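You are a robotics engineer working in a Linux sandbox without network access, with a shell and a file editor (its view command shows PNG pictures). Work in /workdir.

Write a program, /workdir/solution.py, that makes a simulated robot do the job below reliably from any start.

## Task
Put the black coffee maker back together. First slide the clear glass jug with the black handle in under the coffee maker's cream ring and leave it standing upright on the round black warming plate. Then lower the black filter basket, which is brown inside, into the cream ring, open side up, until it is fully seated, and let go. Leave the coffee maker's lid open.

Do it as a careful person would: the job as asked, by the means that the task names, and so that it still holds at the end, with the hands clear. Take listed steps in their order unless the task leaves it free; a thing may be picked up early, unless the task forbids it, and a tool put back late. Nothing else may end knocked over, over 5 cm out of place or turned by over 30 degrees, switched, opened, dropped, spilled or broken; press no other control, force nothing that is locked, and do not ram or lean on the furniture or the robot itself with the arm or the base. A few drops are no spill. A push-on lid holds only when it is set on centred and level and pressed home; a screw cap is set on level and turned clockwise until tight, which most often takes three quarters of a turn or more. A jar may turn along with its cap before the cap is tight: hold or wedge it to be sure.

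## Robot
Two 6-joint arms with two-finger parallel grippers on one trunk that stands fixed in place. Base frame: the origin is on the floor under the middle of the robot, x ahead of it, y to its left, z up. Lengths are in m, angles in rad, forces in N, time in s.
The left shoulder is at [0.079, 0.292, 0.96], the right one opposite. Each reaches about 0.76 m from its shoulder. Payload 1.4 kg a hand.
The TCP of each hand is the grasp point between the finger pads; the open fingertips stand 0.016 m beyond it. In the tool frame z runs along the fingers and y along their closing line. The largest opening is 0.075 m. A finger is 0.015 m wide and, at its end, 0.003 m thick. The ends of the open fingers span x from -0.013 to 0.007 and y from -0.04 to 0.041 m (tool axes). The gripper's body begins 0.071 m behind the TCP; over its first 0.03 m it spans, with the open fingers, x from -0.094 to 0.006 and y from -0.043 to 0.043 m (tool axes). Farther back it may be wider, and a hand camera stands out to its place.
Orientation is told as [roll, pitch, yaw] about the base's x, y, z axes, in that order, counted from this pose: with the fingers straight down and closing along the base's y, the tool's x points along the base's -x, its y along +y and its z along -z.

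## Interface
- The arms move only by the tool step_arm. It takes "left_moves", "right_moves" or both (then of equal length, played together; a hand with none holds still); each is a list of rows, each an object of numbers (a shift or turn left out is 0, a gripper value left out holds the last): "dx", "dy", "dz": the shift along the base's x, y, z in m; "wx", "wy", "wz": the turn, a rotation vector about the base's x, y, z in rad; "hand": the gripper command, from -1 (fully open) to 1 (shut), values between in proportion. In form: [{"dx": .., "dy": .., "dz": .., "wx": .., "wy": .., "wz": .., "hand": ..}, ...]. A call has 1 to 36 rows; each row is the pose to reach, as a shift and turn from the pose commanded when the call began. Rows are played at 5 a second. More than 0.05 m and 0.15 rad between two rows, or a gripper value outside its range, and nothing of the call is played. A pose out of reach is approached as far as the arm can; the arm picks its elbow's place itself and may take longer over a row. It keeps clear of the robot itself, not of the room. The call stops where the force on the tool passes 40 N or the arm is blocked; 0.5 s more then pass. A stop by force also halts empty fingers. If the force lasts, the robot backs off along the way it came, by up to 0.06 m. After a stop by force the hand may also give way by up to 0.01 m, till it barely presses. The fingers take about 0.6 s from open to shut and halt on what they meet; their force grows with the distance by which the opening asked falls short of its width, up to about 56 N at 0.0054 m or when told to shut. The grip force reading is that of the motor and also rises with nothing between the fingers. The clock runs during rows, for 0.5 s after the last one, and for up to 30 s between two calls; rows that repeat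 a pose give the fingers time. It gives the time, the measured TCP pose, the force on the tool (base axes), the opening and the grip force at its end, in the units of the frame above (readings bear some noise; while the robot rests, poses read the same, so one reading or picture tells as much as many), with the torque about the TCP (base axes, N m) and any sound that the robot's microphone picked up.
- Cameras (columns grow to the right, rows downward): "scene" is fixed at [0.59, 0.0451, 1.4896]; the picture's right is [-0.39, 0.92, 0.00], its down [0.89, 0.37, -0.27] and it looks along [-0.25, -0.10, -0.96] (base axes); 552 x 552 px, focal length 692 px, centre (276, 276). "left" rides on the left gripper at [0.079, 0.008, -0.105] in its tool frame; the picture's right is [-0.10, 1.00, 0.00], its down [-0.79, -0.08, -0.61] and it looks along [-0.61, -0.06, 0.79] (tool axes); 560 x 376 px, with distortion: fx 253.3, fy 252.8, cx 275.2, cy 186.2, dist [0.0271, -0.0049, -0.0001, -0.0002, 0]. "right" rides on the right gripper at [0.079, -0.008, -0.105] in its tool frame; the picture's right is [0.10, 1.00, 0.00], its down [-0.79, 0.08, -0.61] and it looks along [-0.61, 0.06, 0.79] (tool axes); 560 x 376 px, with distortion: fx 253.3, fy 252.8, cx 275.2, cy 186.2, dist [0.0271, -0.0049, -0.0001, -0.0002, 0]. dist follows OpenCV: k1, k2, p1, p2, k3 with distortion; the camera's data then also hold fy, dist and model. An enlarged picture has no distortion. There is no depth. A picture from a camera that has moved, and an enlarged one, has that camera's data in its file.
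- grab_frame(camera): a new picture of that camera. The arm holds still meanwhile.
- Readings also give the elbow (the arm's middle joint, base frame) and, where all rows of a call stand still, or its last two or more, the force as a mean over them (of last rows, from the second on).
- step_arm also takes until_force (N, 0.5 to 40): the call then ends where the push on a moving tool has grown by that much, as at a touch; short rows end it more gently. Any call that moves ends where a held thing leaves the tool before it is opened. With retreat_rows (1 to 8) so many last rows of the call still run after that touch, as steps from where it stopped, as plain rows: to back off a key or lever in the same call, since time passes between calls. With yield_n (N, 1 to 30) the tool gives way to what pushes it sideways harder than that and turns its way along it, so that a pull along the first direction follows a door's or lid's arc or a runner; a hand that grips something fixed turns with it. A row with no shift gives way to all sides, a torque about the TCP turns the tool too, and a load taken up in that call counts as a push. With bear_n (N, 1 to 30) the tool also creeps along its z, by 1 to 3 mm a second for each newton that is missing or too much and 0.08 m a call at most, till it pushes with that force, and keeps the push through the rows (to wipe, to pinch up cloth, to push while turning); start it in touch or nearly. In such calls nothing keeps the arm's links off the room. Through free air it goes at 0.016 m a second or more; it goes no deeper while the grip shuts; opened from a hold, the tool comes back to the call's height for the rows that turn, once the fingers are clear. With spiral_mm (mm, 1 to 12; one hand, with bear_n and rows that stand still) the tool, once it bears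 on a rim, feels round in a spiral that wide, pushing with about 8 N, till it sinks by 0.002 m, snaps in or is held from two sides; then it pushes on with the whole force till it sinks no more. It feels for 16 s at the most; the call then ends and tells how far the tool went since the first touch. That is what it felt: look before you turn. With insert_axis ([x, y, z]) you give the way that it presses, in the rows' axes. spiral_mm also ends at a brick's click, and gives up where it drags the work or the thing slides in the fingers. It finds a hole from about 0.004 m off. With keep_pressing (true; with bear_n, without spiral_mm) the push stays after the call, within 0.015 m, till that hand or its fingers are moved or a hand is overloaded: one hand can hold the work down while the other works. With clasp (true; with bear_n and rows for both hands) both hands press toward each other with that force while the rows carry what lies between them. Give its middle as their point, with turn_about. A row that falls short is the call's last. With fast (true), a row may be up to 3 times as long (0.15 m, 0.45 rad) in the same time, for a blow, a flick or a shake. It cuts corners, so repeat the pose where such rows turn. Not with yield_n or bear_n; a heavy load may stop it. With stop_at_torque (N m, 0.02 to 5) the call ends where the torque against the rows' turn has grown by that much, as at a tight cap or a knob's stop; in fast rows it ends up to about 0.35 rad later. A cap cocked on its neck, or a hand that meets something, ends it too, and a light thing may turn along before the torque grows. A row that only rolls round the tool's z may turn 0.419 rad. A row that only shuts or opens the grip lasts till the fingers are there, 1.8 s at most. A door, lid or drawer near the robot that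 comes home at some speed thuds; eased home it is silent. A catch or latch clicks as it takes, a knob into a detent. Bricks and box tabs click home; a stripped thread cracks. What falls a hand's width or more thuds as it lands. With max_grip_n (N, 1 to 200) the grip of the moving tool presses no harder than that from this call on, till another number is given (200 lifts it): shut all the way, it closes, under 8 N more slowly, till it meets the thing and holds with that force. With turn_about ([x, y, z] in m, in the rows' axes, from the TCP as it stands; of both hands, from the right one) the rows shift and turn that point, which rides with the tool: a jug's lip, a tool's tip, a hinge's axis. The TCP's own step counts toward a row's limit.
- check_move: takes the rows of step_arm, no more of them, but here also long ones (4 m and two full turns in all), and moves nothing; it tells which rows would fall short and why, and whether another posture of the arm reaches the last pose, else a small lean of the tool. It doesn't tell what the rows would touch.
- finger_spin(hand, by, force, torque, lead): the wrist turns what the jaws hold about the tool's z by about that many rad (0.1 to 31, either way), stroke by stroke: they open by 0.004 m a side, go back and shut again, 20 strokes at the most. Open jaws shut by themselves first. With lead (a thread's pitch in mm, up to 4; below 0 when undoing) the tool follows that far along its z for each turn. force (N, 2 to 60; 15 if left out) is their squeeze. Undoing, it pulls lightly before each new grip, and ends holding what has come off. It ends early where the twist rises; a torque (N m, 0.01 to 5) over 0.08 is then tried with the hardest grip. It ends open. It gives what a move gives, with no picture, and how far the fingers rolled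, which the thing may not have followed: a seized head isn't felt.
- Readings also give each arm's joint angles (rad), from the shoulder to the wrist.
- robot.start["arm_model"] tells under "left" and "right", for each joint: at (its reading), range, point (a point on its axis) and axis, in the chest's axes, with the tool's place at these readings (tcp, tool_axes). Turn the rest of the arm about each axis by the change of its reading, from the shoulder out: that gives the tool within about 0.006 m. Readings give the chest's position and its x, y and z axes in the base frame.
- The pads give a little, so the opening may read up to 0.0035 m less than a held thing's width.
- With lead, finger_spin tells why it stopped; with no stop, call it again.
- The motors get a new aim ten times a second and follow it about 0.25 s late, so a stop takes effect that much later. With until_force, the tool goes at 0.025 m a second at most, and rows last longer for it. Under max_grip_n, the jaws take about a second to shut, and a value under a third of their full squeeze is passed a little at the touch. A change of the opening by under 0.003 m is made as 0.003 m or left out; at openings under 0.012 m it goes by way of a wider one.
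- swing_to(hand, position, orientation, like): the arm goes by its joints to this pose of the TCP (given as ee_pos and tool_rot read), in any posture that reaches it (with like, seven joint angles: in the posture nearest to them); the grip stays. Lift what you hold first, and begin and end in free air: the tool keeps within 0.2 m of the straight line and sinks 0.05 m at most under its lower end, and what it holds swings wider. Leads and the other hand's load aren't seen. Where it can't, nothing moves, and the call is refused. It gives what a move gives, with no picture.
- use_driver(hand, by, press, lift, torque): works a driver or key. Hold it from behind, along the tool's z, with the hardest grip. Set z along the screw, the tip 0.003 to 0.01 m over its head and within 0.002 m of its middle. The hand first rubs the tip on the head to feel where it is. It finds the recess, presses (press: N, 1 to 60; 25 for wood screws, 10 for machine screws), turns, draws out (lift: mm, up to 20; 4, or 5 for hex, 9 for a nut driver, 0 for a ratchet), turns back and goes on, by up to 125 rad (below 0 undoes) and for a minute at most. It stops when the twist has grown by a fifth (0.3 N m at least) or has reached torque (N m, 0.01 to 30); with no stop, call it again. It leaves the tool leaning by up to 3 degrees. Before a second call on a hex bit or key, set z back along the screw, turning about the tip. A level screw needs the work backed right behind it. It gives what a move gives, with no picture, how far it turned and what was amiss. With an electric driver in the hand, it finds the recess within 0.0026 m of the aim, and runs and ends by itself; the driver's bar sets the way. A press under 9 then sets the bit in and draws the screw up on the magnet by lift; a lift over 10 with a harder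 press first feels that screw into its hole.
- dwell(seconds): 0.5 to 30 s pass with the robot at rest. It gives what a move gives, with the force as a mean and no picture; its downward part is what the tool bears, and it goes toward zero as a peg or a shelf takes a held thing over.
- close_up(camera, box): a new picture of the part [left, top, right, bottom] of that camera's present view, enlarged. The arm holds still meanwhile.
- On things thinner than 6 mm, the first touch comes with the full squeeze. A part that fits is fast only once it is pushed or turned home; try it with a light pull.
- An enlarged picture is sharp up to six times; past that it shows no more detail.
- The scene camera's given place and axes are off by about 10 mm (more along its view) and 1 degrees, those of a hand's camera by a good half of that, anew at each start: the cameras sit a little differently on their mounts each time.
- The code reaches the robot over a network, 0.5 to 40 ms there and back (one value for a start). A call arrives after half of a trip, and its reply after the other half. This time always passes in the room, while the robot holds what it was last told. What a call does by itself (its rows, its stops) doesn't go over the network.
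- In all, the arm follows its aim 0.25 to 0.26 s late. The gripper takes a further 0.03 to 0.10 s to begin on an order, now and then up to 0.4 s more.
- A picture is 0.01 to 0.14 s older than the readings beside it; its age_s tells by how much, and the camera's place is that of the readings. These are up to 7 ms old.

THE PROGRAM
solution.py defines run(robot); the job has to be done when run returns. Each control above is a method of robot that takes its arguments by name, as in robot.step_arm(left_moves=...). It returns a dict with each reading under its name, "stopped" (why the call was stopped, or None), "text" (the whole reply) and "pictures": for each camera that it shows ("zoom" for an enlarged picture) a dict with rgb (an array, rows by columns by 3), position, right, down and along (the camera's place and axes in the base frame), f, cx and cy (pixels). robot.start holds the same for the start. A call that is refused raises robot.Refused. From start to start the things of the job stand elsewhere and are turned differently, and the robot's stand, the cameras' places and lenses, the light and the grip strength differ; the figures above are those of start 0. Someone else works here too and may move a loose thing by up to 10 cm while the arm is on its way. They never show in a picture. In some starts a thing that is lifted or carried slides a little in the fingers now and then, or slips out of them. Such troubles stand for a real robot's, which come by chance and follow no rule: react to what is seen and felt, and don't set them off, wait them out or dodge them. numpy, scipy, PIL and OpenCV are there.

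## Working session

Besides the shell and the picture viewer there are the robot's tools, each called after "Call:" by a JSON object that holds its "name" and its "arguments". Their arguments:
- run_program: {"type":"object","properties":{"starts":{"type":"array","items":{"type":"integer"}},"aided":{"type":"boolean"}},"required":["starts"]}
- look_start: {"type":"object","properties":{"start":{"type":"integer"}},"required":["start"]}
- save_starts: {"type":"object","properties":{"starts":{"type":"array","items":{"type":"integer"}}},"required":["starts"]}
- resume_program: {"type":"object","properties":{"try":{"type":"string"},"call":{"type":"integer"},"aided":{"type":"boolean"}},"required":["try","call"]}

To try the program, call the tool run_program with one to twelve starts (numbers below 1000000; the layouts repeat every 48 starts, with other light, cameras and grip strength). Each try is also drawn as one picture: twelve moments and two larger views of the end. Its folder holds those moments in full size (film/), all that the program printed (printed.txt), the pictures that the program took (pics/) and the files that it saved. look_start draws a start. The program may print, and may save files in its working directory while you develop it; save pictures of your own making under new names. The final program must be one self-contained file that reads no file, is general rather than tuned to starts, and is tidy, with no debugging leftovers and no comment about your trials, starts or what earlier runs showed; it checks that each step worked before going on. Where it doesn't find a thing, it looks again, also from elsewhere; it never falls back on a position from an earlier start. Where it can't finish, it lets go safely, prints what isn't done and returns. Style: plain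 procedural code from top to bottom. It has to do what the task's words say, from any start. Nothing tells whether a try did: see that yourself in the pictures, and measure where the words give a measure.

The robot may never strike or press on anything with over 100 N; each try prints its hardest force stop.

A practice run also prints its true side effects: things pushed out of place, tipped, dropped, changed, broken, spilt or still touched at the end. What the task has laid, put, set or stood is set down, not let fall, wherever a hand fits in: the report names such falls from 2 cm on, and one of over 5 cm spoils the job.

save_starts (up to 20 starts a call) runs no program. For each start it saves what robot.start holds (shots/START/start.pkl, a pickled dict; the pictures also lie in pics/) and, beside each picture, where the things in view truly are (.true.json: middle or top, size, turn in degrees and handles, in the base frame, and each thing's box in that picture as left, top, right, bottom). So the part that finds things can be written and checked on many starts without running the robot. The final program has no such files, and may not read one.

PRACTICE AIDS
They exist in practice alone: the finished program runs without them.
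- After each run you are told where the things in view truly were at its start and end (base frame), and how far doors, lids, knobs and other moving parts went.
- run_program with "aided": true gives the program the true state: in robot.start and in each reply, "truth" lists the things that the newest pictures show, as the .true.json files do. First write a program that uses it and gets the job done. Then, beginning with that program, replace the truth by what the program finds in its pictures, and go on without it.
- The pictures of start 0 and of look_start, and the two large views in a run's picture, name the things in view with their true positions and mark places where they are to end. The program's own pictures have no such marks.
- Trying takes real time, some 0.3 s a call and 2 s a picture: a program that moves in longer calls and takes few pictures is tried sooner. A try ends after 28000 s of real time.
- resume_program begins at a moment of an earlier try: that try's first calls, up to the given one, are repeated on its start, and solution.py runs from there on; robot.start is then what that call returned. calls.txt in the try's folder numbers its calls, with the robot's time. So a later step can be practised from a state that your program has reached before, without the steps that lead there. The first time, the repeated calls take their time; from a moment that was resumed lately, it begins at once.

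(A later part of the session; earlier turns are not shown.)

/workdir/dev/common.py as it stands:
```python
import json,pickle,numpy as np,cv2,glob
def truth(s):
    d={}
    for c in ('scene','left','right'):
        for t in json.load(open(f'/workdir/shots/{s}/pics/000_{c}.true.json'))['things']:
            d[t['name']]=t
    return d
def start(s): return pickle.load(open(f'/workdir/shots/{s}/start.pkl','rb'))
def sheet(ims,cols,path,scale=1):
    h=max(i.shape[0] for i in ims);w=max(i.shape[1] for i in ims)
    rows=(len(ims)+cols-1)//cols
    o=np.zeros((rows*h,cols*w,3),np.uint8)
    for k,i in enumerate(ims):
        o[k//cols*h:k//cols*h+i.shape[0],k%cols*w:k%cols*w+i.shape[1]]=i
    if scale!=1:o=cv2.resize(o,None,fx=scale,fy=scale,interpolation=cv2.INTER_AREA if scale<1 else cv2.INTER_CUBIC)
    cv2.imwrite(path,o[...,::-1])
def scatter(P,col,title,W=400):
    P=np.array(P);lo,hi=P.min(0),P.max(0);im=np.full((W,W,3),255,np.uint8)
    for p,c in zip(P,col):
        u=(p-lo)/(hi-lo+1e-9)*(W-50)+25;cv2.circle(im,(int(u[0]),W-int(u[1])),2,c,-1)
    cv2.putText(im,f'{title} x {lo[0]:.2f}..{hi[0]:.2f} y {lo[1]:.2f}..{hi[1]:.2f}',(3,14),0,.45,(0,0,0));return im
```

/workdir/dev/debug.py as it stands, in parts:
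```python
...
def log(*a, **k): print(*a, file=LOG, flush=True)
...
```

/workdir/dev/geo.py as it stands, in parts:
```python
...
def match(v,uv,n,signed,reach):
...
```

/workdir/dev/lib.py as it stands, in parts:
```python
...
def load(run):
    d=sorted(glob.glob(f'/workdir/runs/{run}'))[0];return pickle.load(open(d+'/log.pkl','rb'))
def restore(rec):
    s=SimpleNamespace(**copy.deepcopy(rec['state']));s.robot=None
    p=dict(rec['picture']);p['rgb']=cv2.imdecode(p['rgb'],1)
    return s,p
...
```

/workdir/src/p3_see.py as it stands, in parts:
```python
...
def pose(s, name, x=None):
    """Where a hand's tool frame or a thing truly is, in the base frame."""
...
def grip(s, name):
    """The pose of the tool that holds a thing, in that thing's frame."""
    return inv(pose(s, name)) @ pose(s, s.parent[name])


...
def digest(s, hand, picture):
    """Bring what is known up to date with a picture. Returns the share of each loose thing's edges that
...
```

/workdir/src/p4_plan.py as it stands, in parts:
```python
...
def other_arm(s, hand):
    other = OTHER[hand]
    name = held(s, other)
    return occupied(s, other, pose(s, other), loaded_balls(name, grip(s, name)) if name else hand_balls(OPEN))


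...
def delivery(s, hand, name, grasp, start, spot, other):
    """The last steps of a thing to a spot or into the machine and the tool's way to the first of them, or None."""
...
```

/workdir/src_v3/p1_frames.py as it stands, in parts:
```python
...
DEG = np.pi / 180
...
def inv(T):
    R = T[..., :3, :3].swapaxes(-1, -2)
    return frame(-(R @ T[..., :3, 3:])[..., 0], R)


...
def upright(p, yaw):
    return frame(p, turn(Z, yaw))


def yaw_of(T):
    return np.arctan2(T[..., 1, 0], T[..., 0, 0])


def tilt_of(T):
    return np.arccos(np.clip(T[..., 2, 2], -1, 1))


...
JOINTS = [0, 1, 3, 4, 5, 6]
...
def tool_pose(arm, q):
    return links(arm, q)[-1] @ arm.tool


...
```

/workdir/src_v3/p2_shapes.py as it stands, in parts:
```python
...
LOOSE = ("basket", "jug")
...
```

Call:
{"name": "run_program", "arguments": {"starts": [28,29,30,31,32,33,34,35,51,68,70,71], "aided": true}}

```text
start 28: the program ran to its end; ended at 258 s after 156 calls; force stops 0; side effects: none; picture: runs/020_start28/film.png
truly, at the start (base frame, m): coffee jug middle [0.485, -0.212, 0.547], turned 55.0 degrees; warming plate top [0.556, 0.168, 0.449], turned -115.0 degrees; filter basket middle [0.455, -0.025, 0.526], turned -135.0 degrees; basket holder top [0.556, 0.168, 0.603], turned -115.0 degrees; coffee maker switch middle [0.478, 0.204, 0.639], turned to 0.0 degrees (shut 0.0, open 50.0); coffee maker lid middle [0.713, 0.094, 0.819], turned to 100.0 degrees (shut 0.0, open 100.0); radiator valve middle [0.584, -0.357, 0.668], turned to 0.0 degrees (shut 0.0, open 250.0); coffee maker middle [0.592, 0.151, 0.561], turned -115.0 degrees
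truly, at the end (base frame, m): coffee jug middle [0.538, 0.154, 0.517], turned -155.0 degrees; filter basket middle [0.541, 0.173, 0.65], turned 155.0 degrees; basket holder top [0.556, 0.168, 0.603], turned -115.0 degrees; coffee maker switch middle [0.478, 0.204, 0.639], turned to 0.0 degrees (shut 0.0, open 50.0); radiator valve middle [0.584, -0.357, 0.668], turned to 0.0 degrees (shut 0.0, open 250.0); high side table middle [0.453, -0.099, 0.239], turned -135.0 degrees; coffee maker lid middle [0.713, 0.094, 0.819], turned to 100.0 degrees (shut 0.0, open 100.0); coffee maker middle [0.592, 0.151, 0.561], turned -115.0 degrees; low side table middle [0.594, 0.17, 0.209], turned -135.0 degrees
truly, parts that move: coffee maker switch turns from 0 (shut) to 50 (open) degrees: 0 at the start, 0 to 0 on the way, 0 at the end; coffee maker lid turns from 0 (shut) to 100 (open) degrees: 100 at the start, 100 to 100 on the way, 100 at the end; radiator valve turns from 0 (shut) to 250 (open) degrees: 0 at the start, 0 to 0 on the way, 0 at the end
Setback: stopped in row 7 (left hand): the held thing left the tool; the commanded pose is now the measured one
Done.
real 551 cpu 59

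start 29: the program ran to its end; ended at 244 s after 149 calls; force stops 0; side effects: none; picture: runs/020_start29/film.png
truly, at the start (base frame, m): coffee jug middle [0.347, -0.127, 0.547], turned -169.0 degrees; warming plate top [0.556, 0.168, 0.449], turned -115.0 degrees; filter basket middle [0.497, -0.024, 0.526], turned 133.0 degrees; basket holder top [0.556, 0.168, 0.603], turned -115.0 degrees; coffee maker switch middle [0.478, 0.204, 0.639], turned to 0.0 degrees (shut 0.0, open 50.0); coffee maker lid middle [0.713, 0.094, 0.819], turned to 100.0 degrees (shut 0.0, open 100.0); radiator valve middle [0.584, -0.357, 0.668], turned to 0.0 degrees (shut 0.0, open 250.0)
truly, at the end (base frame, m): coffee jug middle [0.536, 0.157, 0.517], turned -156.0 degrees; filter basket middle [0.544, 0.174, 0.65], turned 155.0 degrees; basket holder top [0.556, 0.168, 0.603], turned -115.0 degrees; coffee maker switch middle [0.478, 0.204, 0.639], turned to 0.0 degrees (shut 0.0, open 50.0); radiator valve middle [0.584, -0.357, 0.668], turned to 0.0 degrees (shut 0.0, open 250.0); high side table middle [0.453, -0.099, 0.239], turned -135.0 degrees; coffee maker lid middle [0.713, 0.094, 0.819], turned to 100.0 degrees (shut 0.0, open 100.0); coffee maker middle [0.592, 0.151, 0.561], turned -115.0 degrees; low side table middle [0.594, 0.17, 0.209], turned -135.0 degrees
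truly, parts that move: coffee maker switch turns from 0 (shut) to 50 (open) degrees: 0 at the start, 0 to 0 on the way, 0 at the end; coffee maker lid turns from 0 (shut) to 100 (open) degrees: 100 at the start, 100 to 100 on the way, 100 at the end; radiator valve turns from 0 (shut) to 250 (open) degrees: 0 at the start, 0 to 0 on the way, 0 at the end
Setback: the basket is not where it was
Done.
real 538 cpu 59

start 30: the program ran to its end; ended at 200 s after 127 calls; force stops 0; side effects: none; picture: runs/020_start30/film.png
truly, at the start (base frame, m): coffee jug middle [0.528, -0.173, 0.547], turned -129.0 degrees; warming plate top [0.591, 0.203, 0.449], turned -115.0 degrees; filter basket middle [0.491, 0.01, 0.526], turned -135.0 degrees; basket holder top [0.591, 0.203, 0.603], turned -115.0 degrees; floor cloth middle [0.341, -0.637, 0.695], its own corners [[0.435, -0.457, 0.656], [0.16, -0.732, 0.658], [0.258, -0.83, 0.706], [0.532, -0.553, 0.706]], 84% lying open; jar candle middle [0.368, -0.735, 0.857], turned -135.0 degrees; coffee maker switch middle [0.514, 0.239, 0.639], turned to 0.0 degrees (shut 0.0, open 50.0); radiator valve middle [0.619, -0.322, 0.668], turned to 0.0 degrees (shut 0.0, open 250.0); coffee maker lid middle [0.748, 0.13, 0.819], turned to 100.0 degrees (shut 0.0, open 100.0)
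truly, at the end (base frame, m): coffee jug middle [0.572, 0.195, 0.517], turned -160.0 degrees; filter basket middle [0.579, 0.207, 0.65], turned 156.0 degrees; basket holder top [0.591, 0.203, 0.603], turned -115.0 degrees; coffee maker switch middle [0.514, 0.239, 0.639], turned to 0.0 degrees (shut 0.0, open 50.0); radiator valve middle [0.619, -0.322, 0.668], turned to 0.0 degrees (shut 0.0, open 250.0); high side table middle [0.488, -0.064, 0.239], turned -135.0 degrees; coffee maker lid middle [0.748, 0.13, 0.819], turned to 100.0 degrees (shut 0.0, open 100.0); coffee maker middle [0.628, 0.186, 0.561], turned -115.0 degrees; low side table middle [0.629, 0.205, 0.209], turned -135.0 degrees
truly, parts that move: coffee maker switch turns from 0 (shut) to 50 (open) degrees: 0 at the start, 0 to 0 on the way, 0 at the end; radiator valve turns from 0 (shut) to 250 (open) degrees: 0 at the start, 0 to 0 on the way, 0 at the end; coffee maker lid turns from 0 (shut) to 100 (open) degrees: 100 at the start, 100 to 100 on the way, 100 at the end
Done.
real 420 cpu 46

start 31: the program ran to its end; ended at 301 s after 187 calls; force stops 0; side effects: none; picture: runs/020_start31/film.png
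truly, at the start (base frame, m): coffee jug middle [0.421, -0.201, 0.547], turned -135.0 degrees; warming plate top [0.556, 0.168, 0.449], turned -115.0 degrees; filter basket middle [0.396, -0.017, 0.526], turned -133.0 degrees; basket holder top [0.556, 0.168, 0.603], turned -115.0 degrees; coffee maker switch middle [0.478, 0.204, 0.639], turned to 0.0 degrees (shut 0.0, open 50.0); radiator valve middle [0.584, -0.357, 0.668], turned to 0.0 degrees (shut 0.0, open 250.0); coffee maker lid middle [0.713, 0.094, 0.819], turned to 100.0 degrees (shut 0.0, open 100.0); high side table middle [0.453, -0.099, 0.239], turned -135.0 degrees
truly, at the end (base frame, m): coffee jug middle [0.535, 0.159, 0.517], turned -160.0 degrees; filter basket middle [0.546, 0.175, 0.65], turned 148.0 degrees; basket holder top [0.556, 0.168, 0.603], turned -115.0 degrees; coffee maker switch middle [0.478, 0.204, 0.639], turned to 0.0 degrees (shut 0.0, open 50.0); radiator valve middle [0.584, -0.357, 0.668], turned to 0.0 degrees (shut 0.0, open 250.0); high side table middle [0.453, -0.099, 0.239], turned -135.0 degrees; coffee maker lid middle [0.713, 0.094, 0.819], turned to 100.0 degrees (shut 0.0, open 100.0); coffee maker middle [0.592, 0.151, 0.561], turned -115.0 degrees; low side table middle [0.594, 0.17, 0.209], turned -135.0 degrees
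truly, parts that move: coffee maker switch turns from 0 (shut) to 50 (open) degrees: 0 at the start, 0 to 0 on the way, 0 at the end; radiator valve turns from 0 (shut) to 250 (open) degrees: 0 at the start, 0 to 0 on the way, 0 at the end; coffee maker lid turns from 0 (shut) to 100 (open) degrees: 100 at the start, 100 to 100 on the way, 100 at the end
Setback: the jug is not where it was
Setback: stopped in row 5 (left hand): the held thing left the tool; the commanded pose is now the measured one
Done.
real 752 cpu 72

start 32: the program ran to its end; ended at 201 s after 127 calls; force stops 0; side effects: none; picture: runs/020_start32/film.png
truly, at the start (base frame, m): coffee jug middle [0.445, -0.257, 0.547], turned -143.0 degrees; warming plate top [0.521, 0.132, 0.449], turned -115.0 degrees; filter basket middle [0.42, -0.061, 0.526], turned -135.0 degrees; basket holder top [0.521, 0.132, 0.603], turned -115.0 degrees; coffee maker switch middle [0.443, 0.168, 0.639], turned to 0.0 degrees (shut 0.0, open 50.0); coffee maker lid middle [0.678, 0.059, 0.819], turned to 100.0 degrees (shut 0.0, open 100.0); radiator valve middle [0.548, -0.393, 0.668], turned to 0.0 degrees (shut 0.0, open 250.0); coffee maker middle [0.557, 0.115, 0.561], turned -115.0 degrees; high side table middle [0.417, -0.134, 0.239], turned -135.0 degrees
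truly, at the end (base frame, m): coffee jug middle [0.515, 0.154, 0.517], turned 115.0 degrees; filter basket middle [0.508, 0.139, 0.65], turned 155.0 degrees; coffee maker switch middle [0.443, 0.168, 0.639], turned to 0.0 degrees (shut 0.0, open 50.0); radiator valve middle [0.548, -0.393, 0.668], turned to 0.0 degrees (shut 0.0, open 250.0); high side table middle [0.417, -0.134, 0.239], turned -135.0 degrees; coffee maker lid middle [0.678, 0.059, 0.819], turned to 100.0 degrees (shut 0.0, open 100.0); coffee maker middle [0.557, 0.115, 0.561], turned -115.0 degrees; low side table middle [0.559, 0.134, 0.209], turned -135.0 degrees
truly, parts that move: coffee maker switch turns from 0 (shut) to 50 (open) degrees: 0 at the start, 0 to 0 on the way, 0 at the end; coffee maker lid turns from 0 (shut) to 100 (open) degrees: 100 at the start, 100 to 100 on the way, 100 at the end; radiator valve turns from 0 (shut) to 250 (open) degrees: 0 at the start, 0 to 0 on the way, 0 at the end
Done.
real 431 cpu 47

start 33: the program ran to its end; ended at 240 s after 135 calls; force stops 0; side effects: none; picture: runs/020_start33/film.png
truly, at the start (base frame, m): coffee jug middle [0.405, -0.257, 0.547], turned -55.0 degrees; warming plate top [0.521, 0.132, 0.449], turned -115.0 degrees; filter basket middle [0.493, -0.101, 0.526], turned 137.0 degrees; basket holder top [0.521, 0.132, 0.603], turned -115.0 degrees; coffee maker switch middle [0.443, 0.168, 0.639], turned to 0.0 degrees (shut 0.0, open 50.0); coffee maker lid middle [0.678, 0.059, 0.819], turned to 100.0 degrees (shut 0.0, open 100.0); radiator valve middle [0.548, -0.393, 0.668], turned to 0.0 degrees (shut 0.0, open 250.0)
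truly, at the end (base frame, m): coffee jug middle [0.51, 0.153, 0.517], turned 115.0 degrees; filter basket middle [0.511, 0.139, 0.65], turned 152.0 degrees; basket holder top [0.521, 0.132, 0.603], turned -115.0 degrees; coffee maker switch middle [0.443, 0.168, 0.639], turned to 0.1 degrees (shut 0.0, open 50.0); radiator valve middle [0.548, -0.393, 0.668], turned to 0.0 degrees (shut 0.0, open 250.0); high side table middle [0.417, -0.134, 0.239], turned -135.0 degrees; coffee maker lid middle [0.678, 0.059, 0.819], turned to 100.0 degrees (shut 0.0, open 100.0); coffee maker middle [0.557, 0.115, 0.561], turned -115.0 degrees; low side table middle [0.559, 0.134, 0.209], turned -135.0 degrees
truly, parts that move: coffee maker switch turns from 0 (shut) to 50 (open) degrees: 0 at the start, 0 to 0.1 on the way, 0.1 at the end; coffee maker lid turns from 0 (shut) to 100 (open) degrees: 100 at the start, 100 to 100 on the way, 100 at the end; radiator valve turns from 0 (shut) to 250 (open) degrees: 0 at the start, 0 to 0 on the way, 0 at the end
Done.
real 493 cpu 63

start 34: the program ran to its end; ended at 217 s after 133 calls; force stops 0; side effects: none; picture: runs/020_start34/film.png
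truly, at the start (base frame, m): coffee jug middle [0.541, -0.161, 0.547], turned 37.0 degrees; warming plate top [0.556, 0.168, 0.449], turned -115.0 degrees; filter basket middle [0.455, -0.025, 0.526], turned -135.0 degrees; basket holder top [0.556, 0.168, 0.603], turned -115.0 degrees; coffee maker switch middle [0.478, 0.204, 0.639], turned to 0.0 degrees (shut 0.0, open 50.0); coffee maker lid middle [0.713, 0.094, 0.819], turned to 100.0 degrees (shut 0.0, open 100.0); coffee maker middle [0.592, 0.151, 0.561], turned -115.0 degrees; radiator valve middle [0.584, -0.357, 0.668], turned to 0.0 degrees (shut 0.0, open 250.0)
truly, at the end (base frame, m): coffee jug middle [0.536, 0.156, 0.517], turned -155.0 degrees; filter basket middle [0.544, 0.171, 0.65], turned 167.0 degrees; basket holder top [0.556, 0.168, 0.603], turned -115.0 degrees; coffee maker switch middle [0.478, 0.204, 0.639], turned to 0.0 degrees (shut 0.0, open 50.0); radiator valve middle [0.584, -0.357, 0.668], turned to 0.0 degrees (shut 0.0, open 250.0); high side table middle [0.453, -0.099, 0.239], turned -135.0 degrees; coffee maker lid middle [0.713, 0.094, 0.819], turned to 100.0 degrees (shut 0.0, open 100.0); coffee maker middle [0.592, 0.151, 0.561], turned -115.0 degrees; low side table middle [0.594, 0.17, 0.209], turned -135.0 degrees
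truly, parts that move: coffee maker switch turns from 0 (shut) to 50 (open) degrees: 0 at the start, 0 to 0 on the way, 0 at the end; coffee maker lid turns from 0 (shut) to 100 (open) degrees: 100 at the start, 100 to 100 on the way, 100 at the end; radiator valve turns from 0 (shut) to 250 (open) degrees: 0 at the start, 0 to 0 on the way, 0 at the end
Done.
real 451 cpu 44

start 35: the program ran to its end; ended at 203 s after 135 calls; force stops 0; side effects: none; picture: runs/020_start35/film.png
truly, at the start (base frame, m): coffee jug middle [0.51, -0.238, 0.547], turned 45.0 degrees; warming plate top [0.556, 0.097, 0.449], turned -115.0 degrees; filter basket middle [0.455, -0.096, 0.526], turned -135.0 degrees; basket holder top [0.556, 0.097, 0.603], turned -115.0 degrees; coffee maker switch middle [0.478, 0.133, 0.639], turned to 0.0 degrees (shut 0.0, open 50.0); coffee maker lid middle [0.713, 0.024, 0.819], turned to 100.0 degrees (shut 0.0, open 100.0); radiator valve middle [0.584, -0.428, 0.668], turned to 0.0 degrees (shut 0.0, open 250.0)
truly, at the end (base frame, m): coffee jug middle [0.537, 0.088, 0.517], turned -161.0 degrees; filter basket middle [0.544, 0.101, 0.65], turned 154.0 degrees; basket holder top [0.556, 0.097, 0.603], turned -115.0 degrees; coffee maker switch middle [0.478, 0.133, 0.639], turned to 0.0 degrees (shut 0.0, open 50.0); high side table middle [0.453, -0.17, 0.239], turned -135.0 degrees; radiator valve middle [0.584, -0.428, 0.668], turned to 0.0 degrees (shut 0.0, open 250.0); coffee maker middle [0.592, 0.08, 0.561], turned -115.0 degrees; coffee maker lid middle [0.713, 0.024, 0.819], turned to 100.0 degrees (shut 0.0, open 100.0); low side table middle [0.594, 0.099, 0.209], turned -135.0 degrees
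truly, parts that move: coffee maker switch turns from 0 (shut) to 50 (open) degrees: 0 at the start, 0 to 0 on the way, 0 at the end; coffee maker lid turns from 0 (shut) to 100 (open) degrees: 100 at the start, 100 to 100 on the way, 100 at the end; radiator valve turns from 0 (shut) to 250 (open) degrees: 0 at the start, 0 to 0 on the way, 0 at the end
Done.
real 453 cpu 46

start 51: the program ran to its end; ended at 228 s after 146 calls; force stops 0; side effects: none; picture: runs/020_start51/film.png
truly, at the start (base frame, m): coffee jug middle [0.518, -0.184, 0.547], turned 42.0 degrees; warming plate top [0.591, 0.203, 0.449], turned -115.0 degrees; filter basket middle [0.416, -0.006, 0.526], turned 132.0 degrees; basket holder top [0.591, 0.203, 0.603], turned -115.0 degrees; coffee maker switch middle [0.514, 0.239, 0.639], turned to 0.0 degrees (shut 0.0, open 50.0); coffee maker lid middle [0.748, 0.13, 0.819], turned to 100.0 degrees (shut 0.0, open 100.0); coffee maker middle [0.628, 0.186, 0.561], turned -115.0 degrees
truly, at the end (base frame, m): coffee jug middle [0.571, 0.193, 0.517], turned -161.0 degrees; filter basket middle [0.582, 0.209, 0.65], turned 149.0 degrees; coffee maker switch middle [0.514, 0.239, 0.639], turned to 0.0 degrees (shut 0.0, open 50.0); radiator valve middle [0.619, -0.322, 0.668], turned to 0.0 degrees (shut 0.0, open 250.0); high side table middle [0.488, -0.064, 0.239], turned -135.0 degrees; coffee maker middle [0.628, 0.186, 0.561], turned -115.0 degrees; coffee maker lid middle [0.748, 0.13, 0.819], turned to 100.0 degrees (shut 0.0, open 100.0); low side table middle [0.629, 0.205, 0.209], turned -135.0 degrees
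truly, parts that move: coffee maker switch turns from 0 (shut) to 50 (open) degrees: 0 at the start, 0 to 0 on the way, 0 at the end; coffee maker lid turns from 0 (shut) to 100 (open) degrees: 100 at the start, 100 to 100 on the way, 100 at the end; radiator valve turns from 0 (shut) to 250 (open) degrees: 0 at the start, 0 to 0 on the way, 0 at the end
Setback: the basket is not where it was
Done.
real 553 cpu 49

start 68: the program ran to its end; ended at 223 s after 136 calls; force stops 0; side effects: none; picture: runs/020_start68/film.png
truly, at the start (base frame, m): coffee jug middle [0.401, -0.124, 0.547], turned -117.0 degrees; warming plate top [0.591, 0.203, 0.449], turned -115.0 degrees; filter basket middle [0.519, 0.021, 0.526], turned 138.0 degrees; basket holder top [0.591, 0.203, 0.603], turned -115.0 degrees; coffee maker switch middle [0.514, 0.239, 0.639], turned to 0.0 degrees (shut 0.0, open 50.0); coffee maker lid middle [0.748, 0.13, 0.819], turned to 100.0 degrees (shut 0.0, open 100.0)
truly, at the end (base frame, m): coffee jug middle [0.572, 0.194, 0.517], turned -160.0 degrees; filter basket middle [0.582, 0.21, 0.65], turned 153.0 degrees; basket holder top [0.591, 0.203, 0.603], turned -115.0 degrees; coffee maker switch middle [0.514, 0.239, 0.639], turned to 0.0 degrees (shut 0.0, open 50.0); radiator valve middle [0.619, -0.322, 0.668], turned to 0.0 degrees (shut 0.0, open 250.0); high side table middle [0.488, -0.064, 0.239], turned -135.0 degrees; coffee maker middle [0.628, 0.186, 0.561], turned -115.0 degrees; coffee maker lid middle [0.748, 0.13, 0.819], turned to 100.0 degrees (shut 0.0, open 100.0); low side table middle [0.629, 0.205, 0.209], turned -135.0 degrees
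truly, parts that move: coffee maker switch turns from 0 (shut) to 50 (open) degrees: 0 at the start, 0 to 0 on the way, 0 at the end; coffee maker lid turns from 0 (shut) to 100 (open) degrees: 100 at the start, 100 to 100 on the way, 100 at the end; radiator valve turns from 0 (shut) to 250 (open) degrees: 0 at the start, 0 to 0 on the way, 0 at the end
Setback: the jug is not where it was
Done.
real 544 cpu 55

start 70: the program ran to its end; ended at 176 s after 113 calls; force stops 0; side effects: none; picture: runs/020_start70/film.png
truly, at the start (base frame, m): coffee jug middle [0.353, -0.186, 0.547], turned 132.0 degrees; warming plate top [0.521, 0.132, 0.449], turned -115.0 degrees; filter basket middle [0.465, -0.062, 0.526], turned -46.0 degrees; basket holder top [0.521, 0.132, 0.603], turned -115.0 degrees; coffee maker switch middle [0.443, 0.168, 0.639], turned to 0.0 degrees (shut 0.0, open 50.0); coffee maker lid middle [0.678, 0.059, 0.819], turned to 100.0 degrees (shut 0.0, open 100.0); radiator valve middle [0.548, -0.393, 0.668], turned to 0.0 degrees (shut 0.0, open 250.0); high side table middle [0.417, -0.134, 0.239], turned -135.0 degrees; coffee maker middle [0.557, 0.115, 0.561], turned -115.0 degrees
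truly, at the end (base frame, m): coffee jug middle [0.511, 0.153, 0.517], turned 120.0 degrees; filter basket middle [0.511, 0.121, 0.65], turned -142.0 degrees; basket holder top [0.521, 0.132, 0.603], turned -115.0 degrees; coffee maker switch middle [0.443, 0.168, 0.639], turned to 0.0 degrees (shut 0.0, open 50.0); radiator valve middle [0.548, -0.393, 0.668], turned to 0.0 degrees (shut 0.0, open 250.0); high side table middle [0.417, -0.134, 0.239], turned -135.0 degrees; coffee maker middle [0.557, 0.115, 0.561], turned -115.0 degrees; coffee maker lid middle [0.678, 0.059, 0.819], turned to 100.0 degrees (shut 0.0, open 100.0); low side table middle [0.559, 0.134, 0.209], turned -135.0 degrees
truly, parts that move: coffee maker switch turns from 0 (shut) to 50 (open) degrees: 0 at the start, 0 to 0 on the way, 0 at the end; coffee maker lid turns from 0 (shut) to 100 (open) degrees: 100 at the start, 100 to 100 on the way, 100 at the end; radiator valve turns from 0 (shut) to 250 (open) degrees: 0 at the start, 0 to 0 on the way, 0 at the end
Setback: the jug is not where it was
Done.
real 410 cpu 45

start 71: the program ran to its end; ended at 147 s after 70 calls; force stops 0; side effects: coffee jug tipped; pebble bowl tipped; pebble bowl was pushed out of place; coffee jug was dropped, not set down; picture: runs/020_start71/film.png
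truly, at the start (base frame, m): coffee jug middle [0.504, -0.181, 0.547], turned 47.0 degrees; warming plate top [0.556, 0.168, 0.449], turned -115.0 degrees; filter basket middle [0.455, -0.025, 0.526], turned -135.0 degrees; basket holder top [0.556, 0.168, 0.603], turned -115.0 degrees; coffee maker switch middle [0.478, 0.204, 0.639], turned to 0.0 degrees (shut 0.0, open 50.0); coffee maker lid middle [0.713, 0.094, 0.819], turned to 100.0 degrees (shut 0.0, open 100.0); radiator valve middle [0.584, -0.357, 0.668], turned to 0.0 degrees (shut 0.0, open 250.0)
truly, at the end (base frame, m): coffee jug middle [0.341, -0.279, 0.073], turned -22.0 degrees; warming plate top [0.556, 0.168, 0.449], turned -115.0 degrees; filter basket middle [0.455, -0.025, 0.526], turned -135.0 degrees; basket holder top [0.556, 0.168, 0.603], turned -115.0 degrees; coffee maker switch middle [0.478, 0.204, 0.639], turned to 0.0 degrees (shut 0.0, open 50.0); high side table middle [0.452, -0.099, 0.239], turned -135.0 degrees; coffee maker middle [0.592, 0.151, 0.561], turned -115.0 degrees; coffee maker lid middle [0.713, 0.094, 0.819], turned to 100.0 degrees (shut 0.0, open 100.0); low side table middle [0.594, 0.17, 0.209], turned -135.0 degrees
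truly, parts that move: coffee maker switch turns from 0 (shut) to 50 (open) degrees: 0 at the start, 0 to 0 on the way, 0 at the end; coffee maker lid turns from 0 (shut) to 100 (open) degrees: 100 at the start, 100 to 100 on the way, 100 at the end; radiator valve turns from 0 (shut) to 250 (open) degrees: 0 at the start, 0 to 0 on the way, 0 at the end
Setback: stopped in row 16 (right hand): the held thing left the tool; the commanded pose is now the measured one
Not seen: jug
Not done, as not in the coffee maker: jug, basket
real 411 cpu 42
```

```bash
cd /workdir && grep -B22 -A6 "Setback" runs/020_start71/log.txt | cut -c1-170; for n in 28 31; do echo == $n; grep -B7 -A7 "STOPPED" runs/020_start$n/log.txt | cut -c1-170; done
```

```text
L0 c0 l F- b0.86/159/16 j0.81/202/53 M[ 1 -3]-1 J[-5 -2 0]-1 t0/0 B[-2 -2 0]-1 t0/0
L1 c0 r F0.83/552/4 b0.84/145/15 j0.87/206/43 M[ 1 -2]-1 J[-6 -1 0]-1 t0/0 B[-1 0 0]-1 t0/0
  m r10 [1 1 3] 0.3 F [-3 -2  3] w 0.075 
L2 c2 r F0.85/317/39 b0.85/118/14 j0.84/146/32 M[ 0 -1]-1 J[-4 0 0]-1 t0/0 B[-2 1 0]-0 t0/0
  m l15 [-2 -2  1] 0.2 F [0 0 2] w 0.075 
L3 c4 l F0.87/583/51 b0.85/140/16 j0.75/51/0 M[ 0 -1]-1 J[-3 -1 0]-1 t0/0 B[-2 0 0]-1 t0/0
PLAN jug 4.8 right #31 az150 p60 [ 0.492 -0.182] 165
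  m l15 [ 2  5 -1] 0.2 F [-5  2  1] w 0.075 
L4 c6 l F0.90/151/19 b0.85/82/16 j0.78/171/49 M[ 0 -1]-1 J[-4 -3 0]-1 t0/0 B[-2 -1 0]-1 t0/0
  m r16 [ 0 -1  1] 0.2 F [-4 -1  2] w 0.044 
L5 c8 r F0.83/137/44 b0.87/89/5 j0.83/187/35 M[ 0 -1]-1 J[-5 -1 0]-1 t0/0 B[-2 -1 0]-0 t0/0
  m r20 [ 1  2 -1] 0.7 F [-2  0  1] w 0.044 
L6 c10 r F1.00/34/0 b- j0.82/121/2 M[ 0 -1]-1 J[-5 0 0]-1 t0/0 B[-2 -1 0]-0 t0/0
  m r7 [ 2  1 -1] 0.8 F [-6 -4  5] w 0.044 
L7 c12 r F0.98/42/0 b- j0.85/134/7 M[ 0 -1]-1 J[-6 0 1]-1 t0/0 B[-2 -1 0]-0 t0/0
  m r2 [1 0 0] 0.4 F [ 3  1 -2] w 0.044 
  m r10 [ 0  0 -3] 0.2 F [ 4  0 -6] w 0.0053 
L8 c16 l F0.85/131/16 b0.88/90/16 j0.81/169/50 M[ 0 -1]-1 Jh[-4 1 1]0 t3/2 B[-2 0 0]-1 t0/0
L9 c17 r F1.00/37/0 b- j0.84/119/2 M[ 0 -1]-1 Jh[-4 1 1]1 t2/2 B[-2 0 0]-1 t0/0
  m r4 [5 1 6] 1.4 F [-2 -2  0] w 0.0053 
  m r2 [ 0 -1  1] 0.4 F [-3 -2  0] w 0.0053 
   STOPPED stopped in row 16 (right hand): the held thing left the tool; the commanded pose is now the measured one
Setback: stopped in row 16 (right hand): the held thing left the tool; the commanded pose is now the measured one
  m r7 [-1  0 -1] 0.5 F [ 3 -1 -3] w 0.0444 
  m r21 [ 0 -2  1] 0.6 F [-3 -2  1] w 0.075 
L10 c24 r F0.86/318/54 b0.90/138/14 j0.13/-173/-42 M[ 0 -1]-1 J[183 83 474]115 t0/110 B[-2 1 0]-1 t0/0
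  m l15 [-1  1 -1] 0.6 F [ 3 -2 -2] w 0.075 
L11 c26 l F0.85/560/50 b0.84/136/16 j- M[ 0 -1]-1 J[183 83 474]115 t0/110 B[-2 0 0]-1 t0/0
  m r7 [1 0 1] 0.3 F [-5 -2  1] w 0.075 
== 28
  m l2 [-3  6 -6] 0.8 F [ 1 -2 -5] w 0.0442 
  m l2 [-3  2 -3] 0.5 F [ 0  2 -2] w 0.0442 
  m l2 [ 3 -4  3] 0.5 F [ 0  2 -2] w 0.0442 
  m l10 [ 4 -5  5] 1.1 F [ 2 -3 -8] w 0.0144 
L21 c53 r F0.73/233/86 b- j0.79/162/28 M[ 3 -2]1 Jh[10 -2 0]1 t0/1 B[ 7 -2 1]1 t0/0
L22 c54 l F0.86/88/54 b0.62/27/9 j0.81/100/29 M[ 3 -2]1 Jh[11 -2 2]1 t1/1 B[ 7 -2 1]1 t0/0
  m l2 [ 1 -2  4] 0.6 F [ 1 -2 -4] w 0.0144 
   STOPPED stopped in row 7 (left hand): the held thing left the tool; the commanded pose is now the measured one
Setback: stopped in row 7 (left hand): the held thing left the tool; the commanded pose is now the measured one
  m l7 [-3  3 -7] 0.6 F [ 2 -4 -4] w 0.0435 
  m r10 [ 0 -1  2] 0.6 F [-3 -2 -4] w 0.0749 
L23 c60 r F0.58/66/37 b- j0.73/142/56 M[ 4 -2]1 J[16 -1 0]1 t0/0 B[ 8 -2 1]1 t0/0
  m l20 [3 0 0] 0.5 F [ 0 -1 -4] w 0.0746 
L24 c62 l F0.79/438/56 b0.78/105/13 j0.84/112/52 M[ 4 -2]1 J[12 -4 1]3 t0/0 B[ 8 -3 1]1 t0/0
PLAN jug 1.1 left #4 az0 p30 home
== 31
L24 c53 l F1.00/77/77 b- j0.87/117/10 M[2 1]0 J[4 2 1]1 t0/0 B[2 2 0]0 t0/0
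  m l2 [ 0  1 -2] 0.2 F [-2  2  4] w 0.0442 
  m l8 [-1  2 -1] 0.3 F [-2  2  3] w 0.0442 
L25 c56 l F0.43/-14/1 b- j0.90/128/39 M[2 1]0 J[3 2 1]1 t0/0 B[2 2 0]0 t0/0
  m l10 [ 0  2 -2] 0.4 F [ 0 -2 -8] w 0.0147 
L26 c59 r F0.86/386/87 b0.89/67/6 j0.84/186/17 M[2 1]-0 Jh[3 1 0]1 t0/0 B[2 2 0]-0 t0/0
L27 c60 l F0.76/64/47 b- j0.87/130/32 M[2 1]-0 Jh[4 1 0]1 t0/0 B[2 2 0]-0 t0/0
   STOPPED stopped in row 5 (left hand): the held thing left the tool; the commanded pose is now the measured one
Setback: stopped in row 5 (left hand): the held thing left the tool; the commanded pose is now the measured one
  m l7 [ 0  1 -3] 0.1 F [ 2 -1 -4] w 0.0445 
  m r9 [0 0 1] 0.3 F [2 0 1] w 0.0749 
L28 c65 r F0.81/330/130 b0.78/99/-2 j0.79/171/24 M[2 1]-0 J[3 2 0]0 t0/0 B[ 4 -1 0]12 t0/0
  m l21 [ 2 -1  4] 0.2 F [-7  0  1] w 0.0749 
L29 c67 l F0.82/468/62 b0.75/116/15 j0.72/108/36 M[2 0]-0 J[3 0 0]1 t0/0 B[2 0 0]-0 t0/0
PLAN jug 4.7 left #8 az0 p64 [ 0.497 -0.14 ] 165
```

View /workdir/runs/020_start71/film.png

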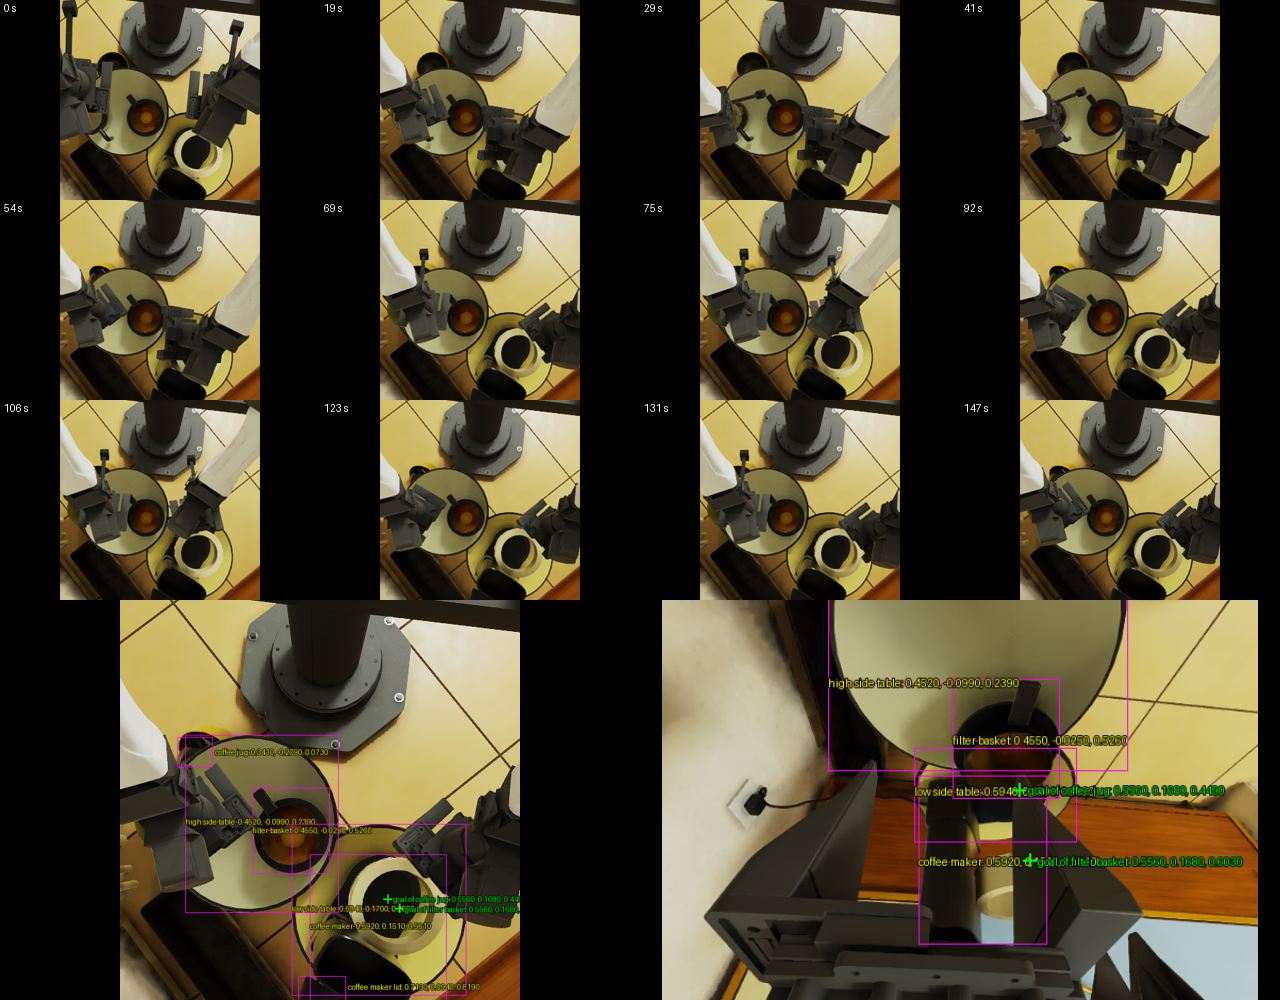

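```bash
cd /workdir && sed -n 14,26p runs/020_start71/calls.txt | cut -c1-200; ls runs/020_start71 runs/020_start71/film; grep -l "left the tool" runs/0*/log.txt runs/0*/printed.txt | cut -d/ -f2 | sort -u | tr '\n' ' '; cat > /tmp/t.py <<'E'
exec(open('/workdir/dev/lib.py').read())
REC,M=load('020_start71')
s,p=restore(REC[9]);digest(s,'right',p)
tb=pose(s,'table')[:3,3]
print('table',tb,'jug',pose(s,'jug')[:3,3]-tb,yaw_of(pose(s,'jug'))/DEG, 'basket',pose(s,'basket')[:3,3]-tb)
spot=upright((0.492,-0.182,.48),165*DEG)
s10,_=restore(REC[10]);print('assumed after slip',pose(s10,'jug')[:3,3]-tb,yaw_of(pose(s10,'jug'))/DEG)
f=delivery(s,'right','jug',grip(s,'jug'),pose(s,'jug'),spot,other_arm(s,'right'))
J=f[1]@inv(grip(s,'jug'))
for T in J[::2]: print(((T[:3,3]-tb)*1e3).round(),round(np.hypot(*(T[:2,3]-tb[:2]))*1e3),round(yaw_of(T)/DEG),round(tilt_of(T)/DEG))
for h,q,r,n,hd in M[:12]:
    print(h,n,hd,tool_pose(s.arm[h],r)[:3,3].round(3))
E
python /tmp/t.py
```

```text
14 35.4 s step_arm
15 38.0 s step_arm
16 38.0 s grab_frame
17 38.3 s grab_frame
18 39.9 s step_arm
19 40.8 s step_arm
20 45.2 s step_arm
21 46.8 s step_arm
22 48.7 s step_arm
23 53.8 s step_arm
24 53.8 s grab_frame
25 58.8 s step_arm
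26 58.8 s grab_frame
runs/020_start71:
calls.txt
film
film.png
log.pkl
log.txt
pics
printed.txt
solution.py

runs/020_start71/film:
00_0s.png
01_19s.png
02_29s.png
03_41s.png
04_54s.png
05_69s.png
06_75s.png
07_92s.png
08_106s.png
09_123s.png
10_131s.png
11_147s.png
012_start1 012_start5 012_start8 019_start19 019_start21 020_start28 020_start31 020_start71 table [ 0.44942412 -0.09839302  0.48008286] jug [ 0.03379724 -0.10410313  0.02818793] 42.572150784005665 basket [1.50846333e-02 8.42543482e-02 8.24829754e-06]
assumed after slip [ 7.53211122e-02 -1.21186889e-01 -8.28616120e-05] 92.93968266757797
[  34. -104.   28.] 109 43 2
[  41. -107.   51.] 115 50 2
[  47. -110.   63.] 119 57 2
[  52. -112.   65.] 124 65 2
[  56. -115.   63.] 128 73 2
[  60. -119.   64.] 133 82 1
[  61. -123.   69.] 137 91 1
[  62. -125.   71.] 139 100 1
[  60. -124.   69.] 138 110 1
[  58. -120.   67.] 134 119 1
[  56. -116.   66.] 129 129 1
[  54. -111.   67.] 123 138 0
[  50. -104.   64.] 116 148 0
[ 46. -95.  52.] 106 156 0
[ 43. -84.  34.] 94 165 0
right 10 None [ 0.435 -0.13   0.726]
left 15 None [0.454 0.217 0.724]
left 15 None [0.496 0.071 0.77 ]
right 16 None [ 0.436 -0.169  0.701]
right 20 None [ 0.44  -0.207  0.654]
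right 7 None [ 0.44  -0.207  0.601]
right 2 None [ 0.437 -0.208  0.6  ]
right 10 jug [ 0.435 -0.21   0.627]
right 4 jug [ 0.445 -0.207  0.636]
right 2 jug [ 0.44  -0.209  0.631]
right 7 None [ 0.499 -0.257  0.73 ]
right 21 None [ 0.442 -0.142  0.725]
```

```bash
cd /workdir && cat > /tmp/t.py <<'E'
exec(open('/workdir/dev/lib.py').read())
import re
for run in '012_start1 012_start5 012_start8 019_start19 019_start21 020_start28 020_start31 020_start71'.split():
    REC,M=load(run);L=open(f'/workdir/runs/{run}/log.txt').read().split('\n')
    for k,l in enumerate(L):
        if 'STOPPED' in l and 'left the tool' in l:
            i=max(int(re.match(r'L(\d+)',x).group(1)) for x in L[:k] if re.match(r'L\d',x))
            m=sum(x.startswith('  m ') for x in L[:k])
            s,_=restore(REC[i]);name=[n for n in LOOSE if s.parent.get(n)][0];h=s.parent[name];g=grip(s,name)
            s.read[h+'_joint angles']=np.zeros(7);s.read[h+'_joint angles'][JOINTS]=M[m][2]
            T=pose(s,h)@inv(g);tb=pose(s,'table')[:3,3]
            print(run,name,s.grasp_number,'height',round((T[2,3]-.05-.48)*1e3),'r',round(np.hypot(*(T[:2,3]-tb[:2]))*1e3),M[m][0],M[m][3],'|',[x for x in L[k:] if re.match(r'L\d',x)][0][-60:])
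E
python /tmp/t.py
```

```text
Traceback (most recent call last):
  File "/tmp/t.py", line 9, in <module>
    s,_=restore(REC[i]);name=[n for n in LOOSE if s.parent.get(n)][0];h=s.parent[name];g=grip(s,name)
                                                                                         ~~~~^^^^^^^^
  File "/workdir/src/p3_see.py", line 83, in grip
    return inv(pose(s, name)) @ pose(s, s.parent[name])
               ~~~~^^^^^^^^^
  File "/workdir/src/p3_see.py", line 69, in pose
    T = s.base[name] @ nudged(np.eye(4), x[..., SLOT[name]])
                       ~~~~~~^^^^^^^^^^^^^^^^^^^^^^^^^^^^^^^
  File "/workdir/src/p1_frames.py", line 56, in nudged
    return frame(T[..., :3, 3] + x[..., :3], turn(x[..., 3:]) @ T[..., :3, :3])
                 ~~~~~~~~~~~~~~^~~~~~~~~~~~
ValueError: operands could not be broadcast together with shapes (3,) (0,) 
```

```bash
cd /workdir && sed -i "s/012_start1 012_start5 012_start8 //" /tmp/t.py && python /tmp/t.py; for r in 012_start1 012_start5 012_start8; do grep -h -B3 -A4 "STOPPED.*left the tool" runs/$r/log.txt runs/$r/printed.txt | cut -c1-150; echo; done
```

```text
  m r10 [3 1 2] 0.8 F [ 0  0 -7] w 0.0149
L8 c18 l F0.72/105/27 b0.86/128/5 j0.73/116/2 M[-4 0]-0 Jh[-4 0 -1]-0 t2/0 B[-4 1 0]1 t0/0
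L9 c19 r F0.71/156/10 b0.57/12/2 j0.86/108/36 M[-4 0]-0 Jh[-3 0 1]0 t1/0 B[-3 1 0]1 t0/0
   STOPPED stopped in row 6 (right hand): the held thing left the tool; the commanded pose is now the measured one
Setback: stopped in row 6 (right hand): the held thing left the tool; the commanded pose is now the measured one
  m r7 [-2 -1 -1] 0.3 F [ 1  2 -3] w 0.0437
  m r12 [ 1 -1  1] 0.2 F [-6 -3  3] w 0.0747
L10 c24 r F0.80/342/60 b0.88/129/14 j0.87/90/0 M[-4 1]0 J[-5 3 0]-6 t0/0 B[-4 1 0]-0 t0/0

  m l10 [ 0 -1  0] 0.8 F [ 1  0 -8] w 0.0146
L18 c46 r F0.73/123/17 b0.88/135/6 j- M[-1 20]2 Jh[10 11 3]2 t1/1 B[ 5 18 0]2 t0/0
L19 c47 l F0.59/16/0 b0.91/41/0 j0.68/59/1 M[-1 21]2 Jh[13 7 1]1 t3/1 B[ 3 19 0]2 t0/0
   STOPPED stopped in row 3 (left hand): the held thing left the tool; the commanded pose is now the measured one
Setback: stopped in row 3 (left hand): the held thing left the tool; the commanded pose is now the measured one
  m l7 [-1  1 -2] 0.1 F [ 1 -1 -4] w 0.0436
  m r19 [-1  1  1] 0.5 F [ 3 -1 -1] w 0.0751
L20 c52 r F0.79/377/132 b0.83/87/0 j0.85/172/51 M[ 0 20]2 J[13 15 0]2 t0/0 B[ 6 18 0]2 t0/0

  m l2 [ 0  4 -5] 0.9 F [ 1  0 -2] w 0.0439
  m l2 [-1  1 -3] 0.5 F [ 0 -1 -4] w 0.0439
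  m l2 [1 0 0] 0.2 F [ 1 -1 -3] w 0.0439
   STOPPED stopped in row 10 (left hand): the held thing left the tool; the commanded pose is now the measured one
Setback: stopped in row 10 (left hand): the held thing left the tool; the commanded pose is now the measured one
  m l7 [ 1  1 -1] 0.5 F [ 1 -2 -3] w 0.0441
  m r21 [5 1 4] 0.9 F [3 0 0] w 0.0745
L25 c62 r F0.79/427/143 b0.84/90/11 j0.80/141/51 M[-2 -3]-1 J[-6 -2 1]-1 t0/0 B[-6 -3 0]0 t0/0
Traceback (most recent call last):
  File "/tmp/t.py", line 9, in <module>
    s,_=restore(REC[i]);name=[n for n in LOOSE if s.parent.get(n)][0];h=s.parent[name];g=grip(s,name)
                             ~~~~~~~~~~~~~~~~~~~~~~~~~~~~~~~~~~~~~^^^
IndexError: list index out of range
```

```bash
cd /workdir && sed -i "s/s,_=restore(REC\[i\]);name=/s,_=restore(REC[i])\n            if not any(s.parent.get(n) for n in LOOSE): print(run,'during the lift',L[k][:40]);continue\n            name=/" /tmp/t.py && python /tmp/t.py
```

```text
019_start19 during the lift    STOPPED stopped in row 8 (left hand):
019_start21 jug 4 height 92 r 153 right 7 | 16 j0.80/153/23 M[-2 -1]-1 J[-9 0 0]-1 t0/0 B[-6 2 0]-1 t0/0
020_start28 jug 6 height 68 r 116 left 7 |  b- j0.73/142/56 M[ 4 -2]1 J[16 -1 0]1 t0/0 B[ 8 -2 1]1 t0/0
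020_start31 jug 0 height 126 r 80 left 7 | 99/-2 j0.79/171/24 M[2 1]-0 J[3 2 0]0 t0/0 B[ 4 -1 0]12 t0/0
020_start71 jug 31 height 75 r 141 right 7 | -173/-42 M[ 0 -1]-1 J[183 83 474]115 t0/110 B[-2 1 0]-1 t0/0
```

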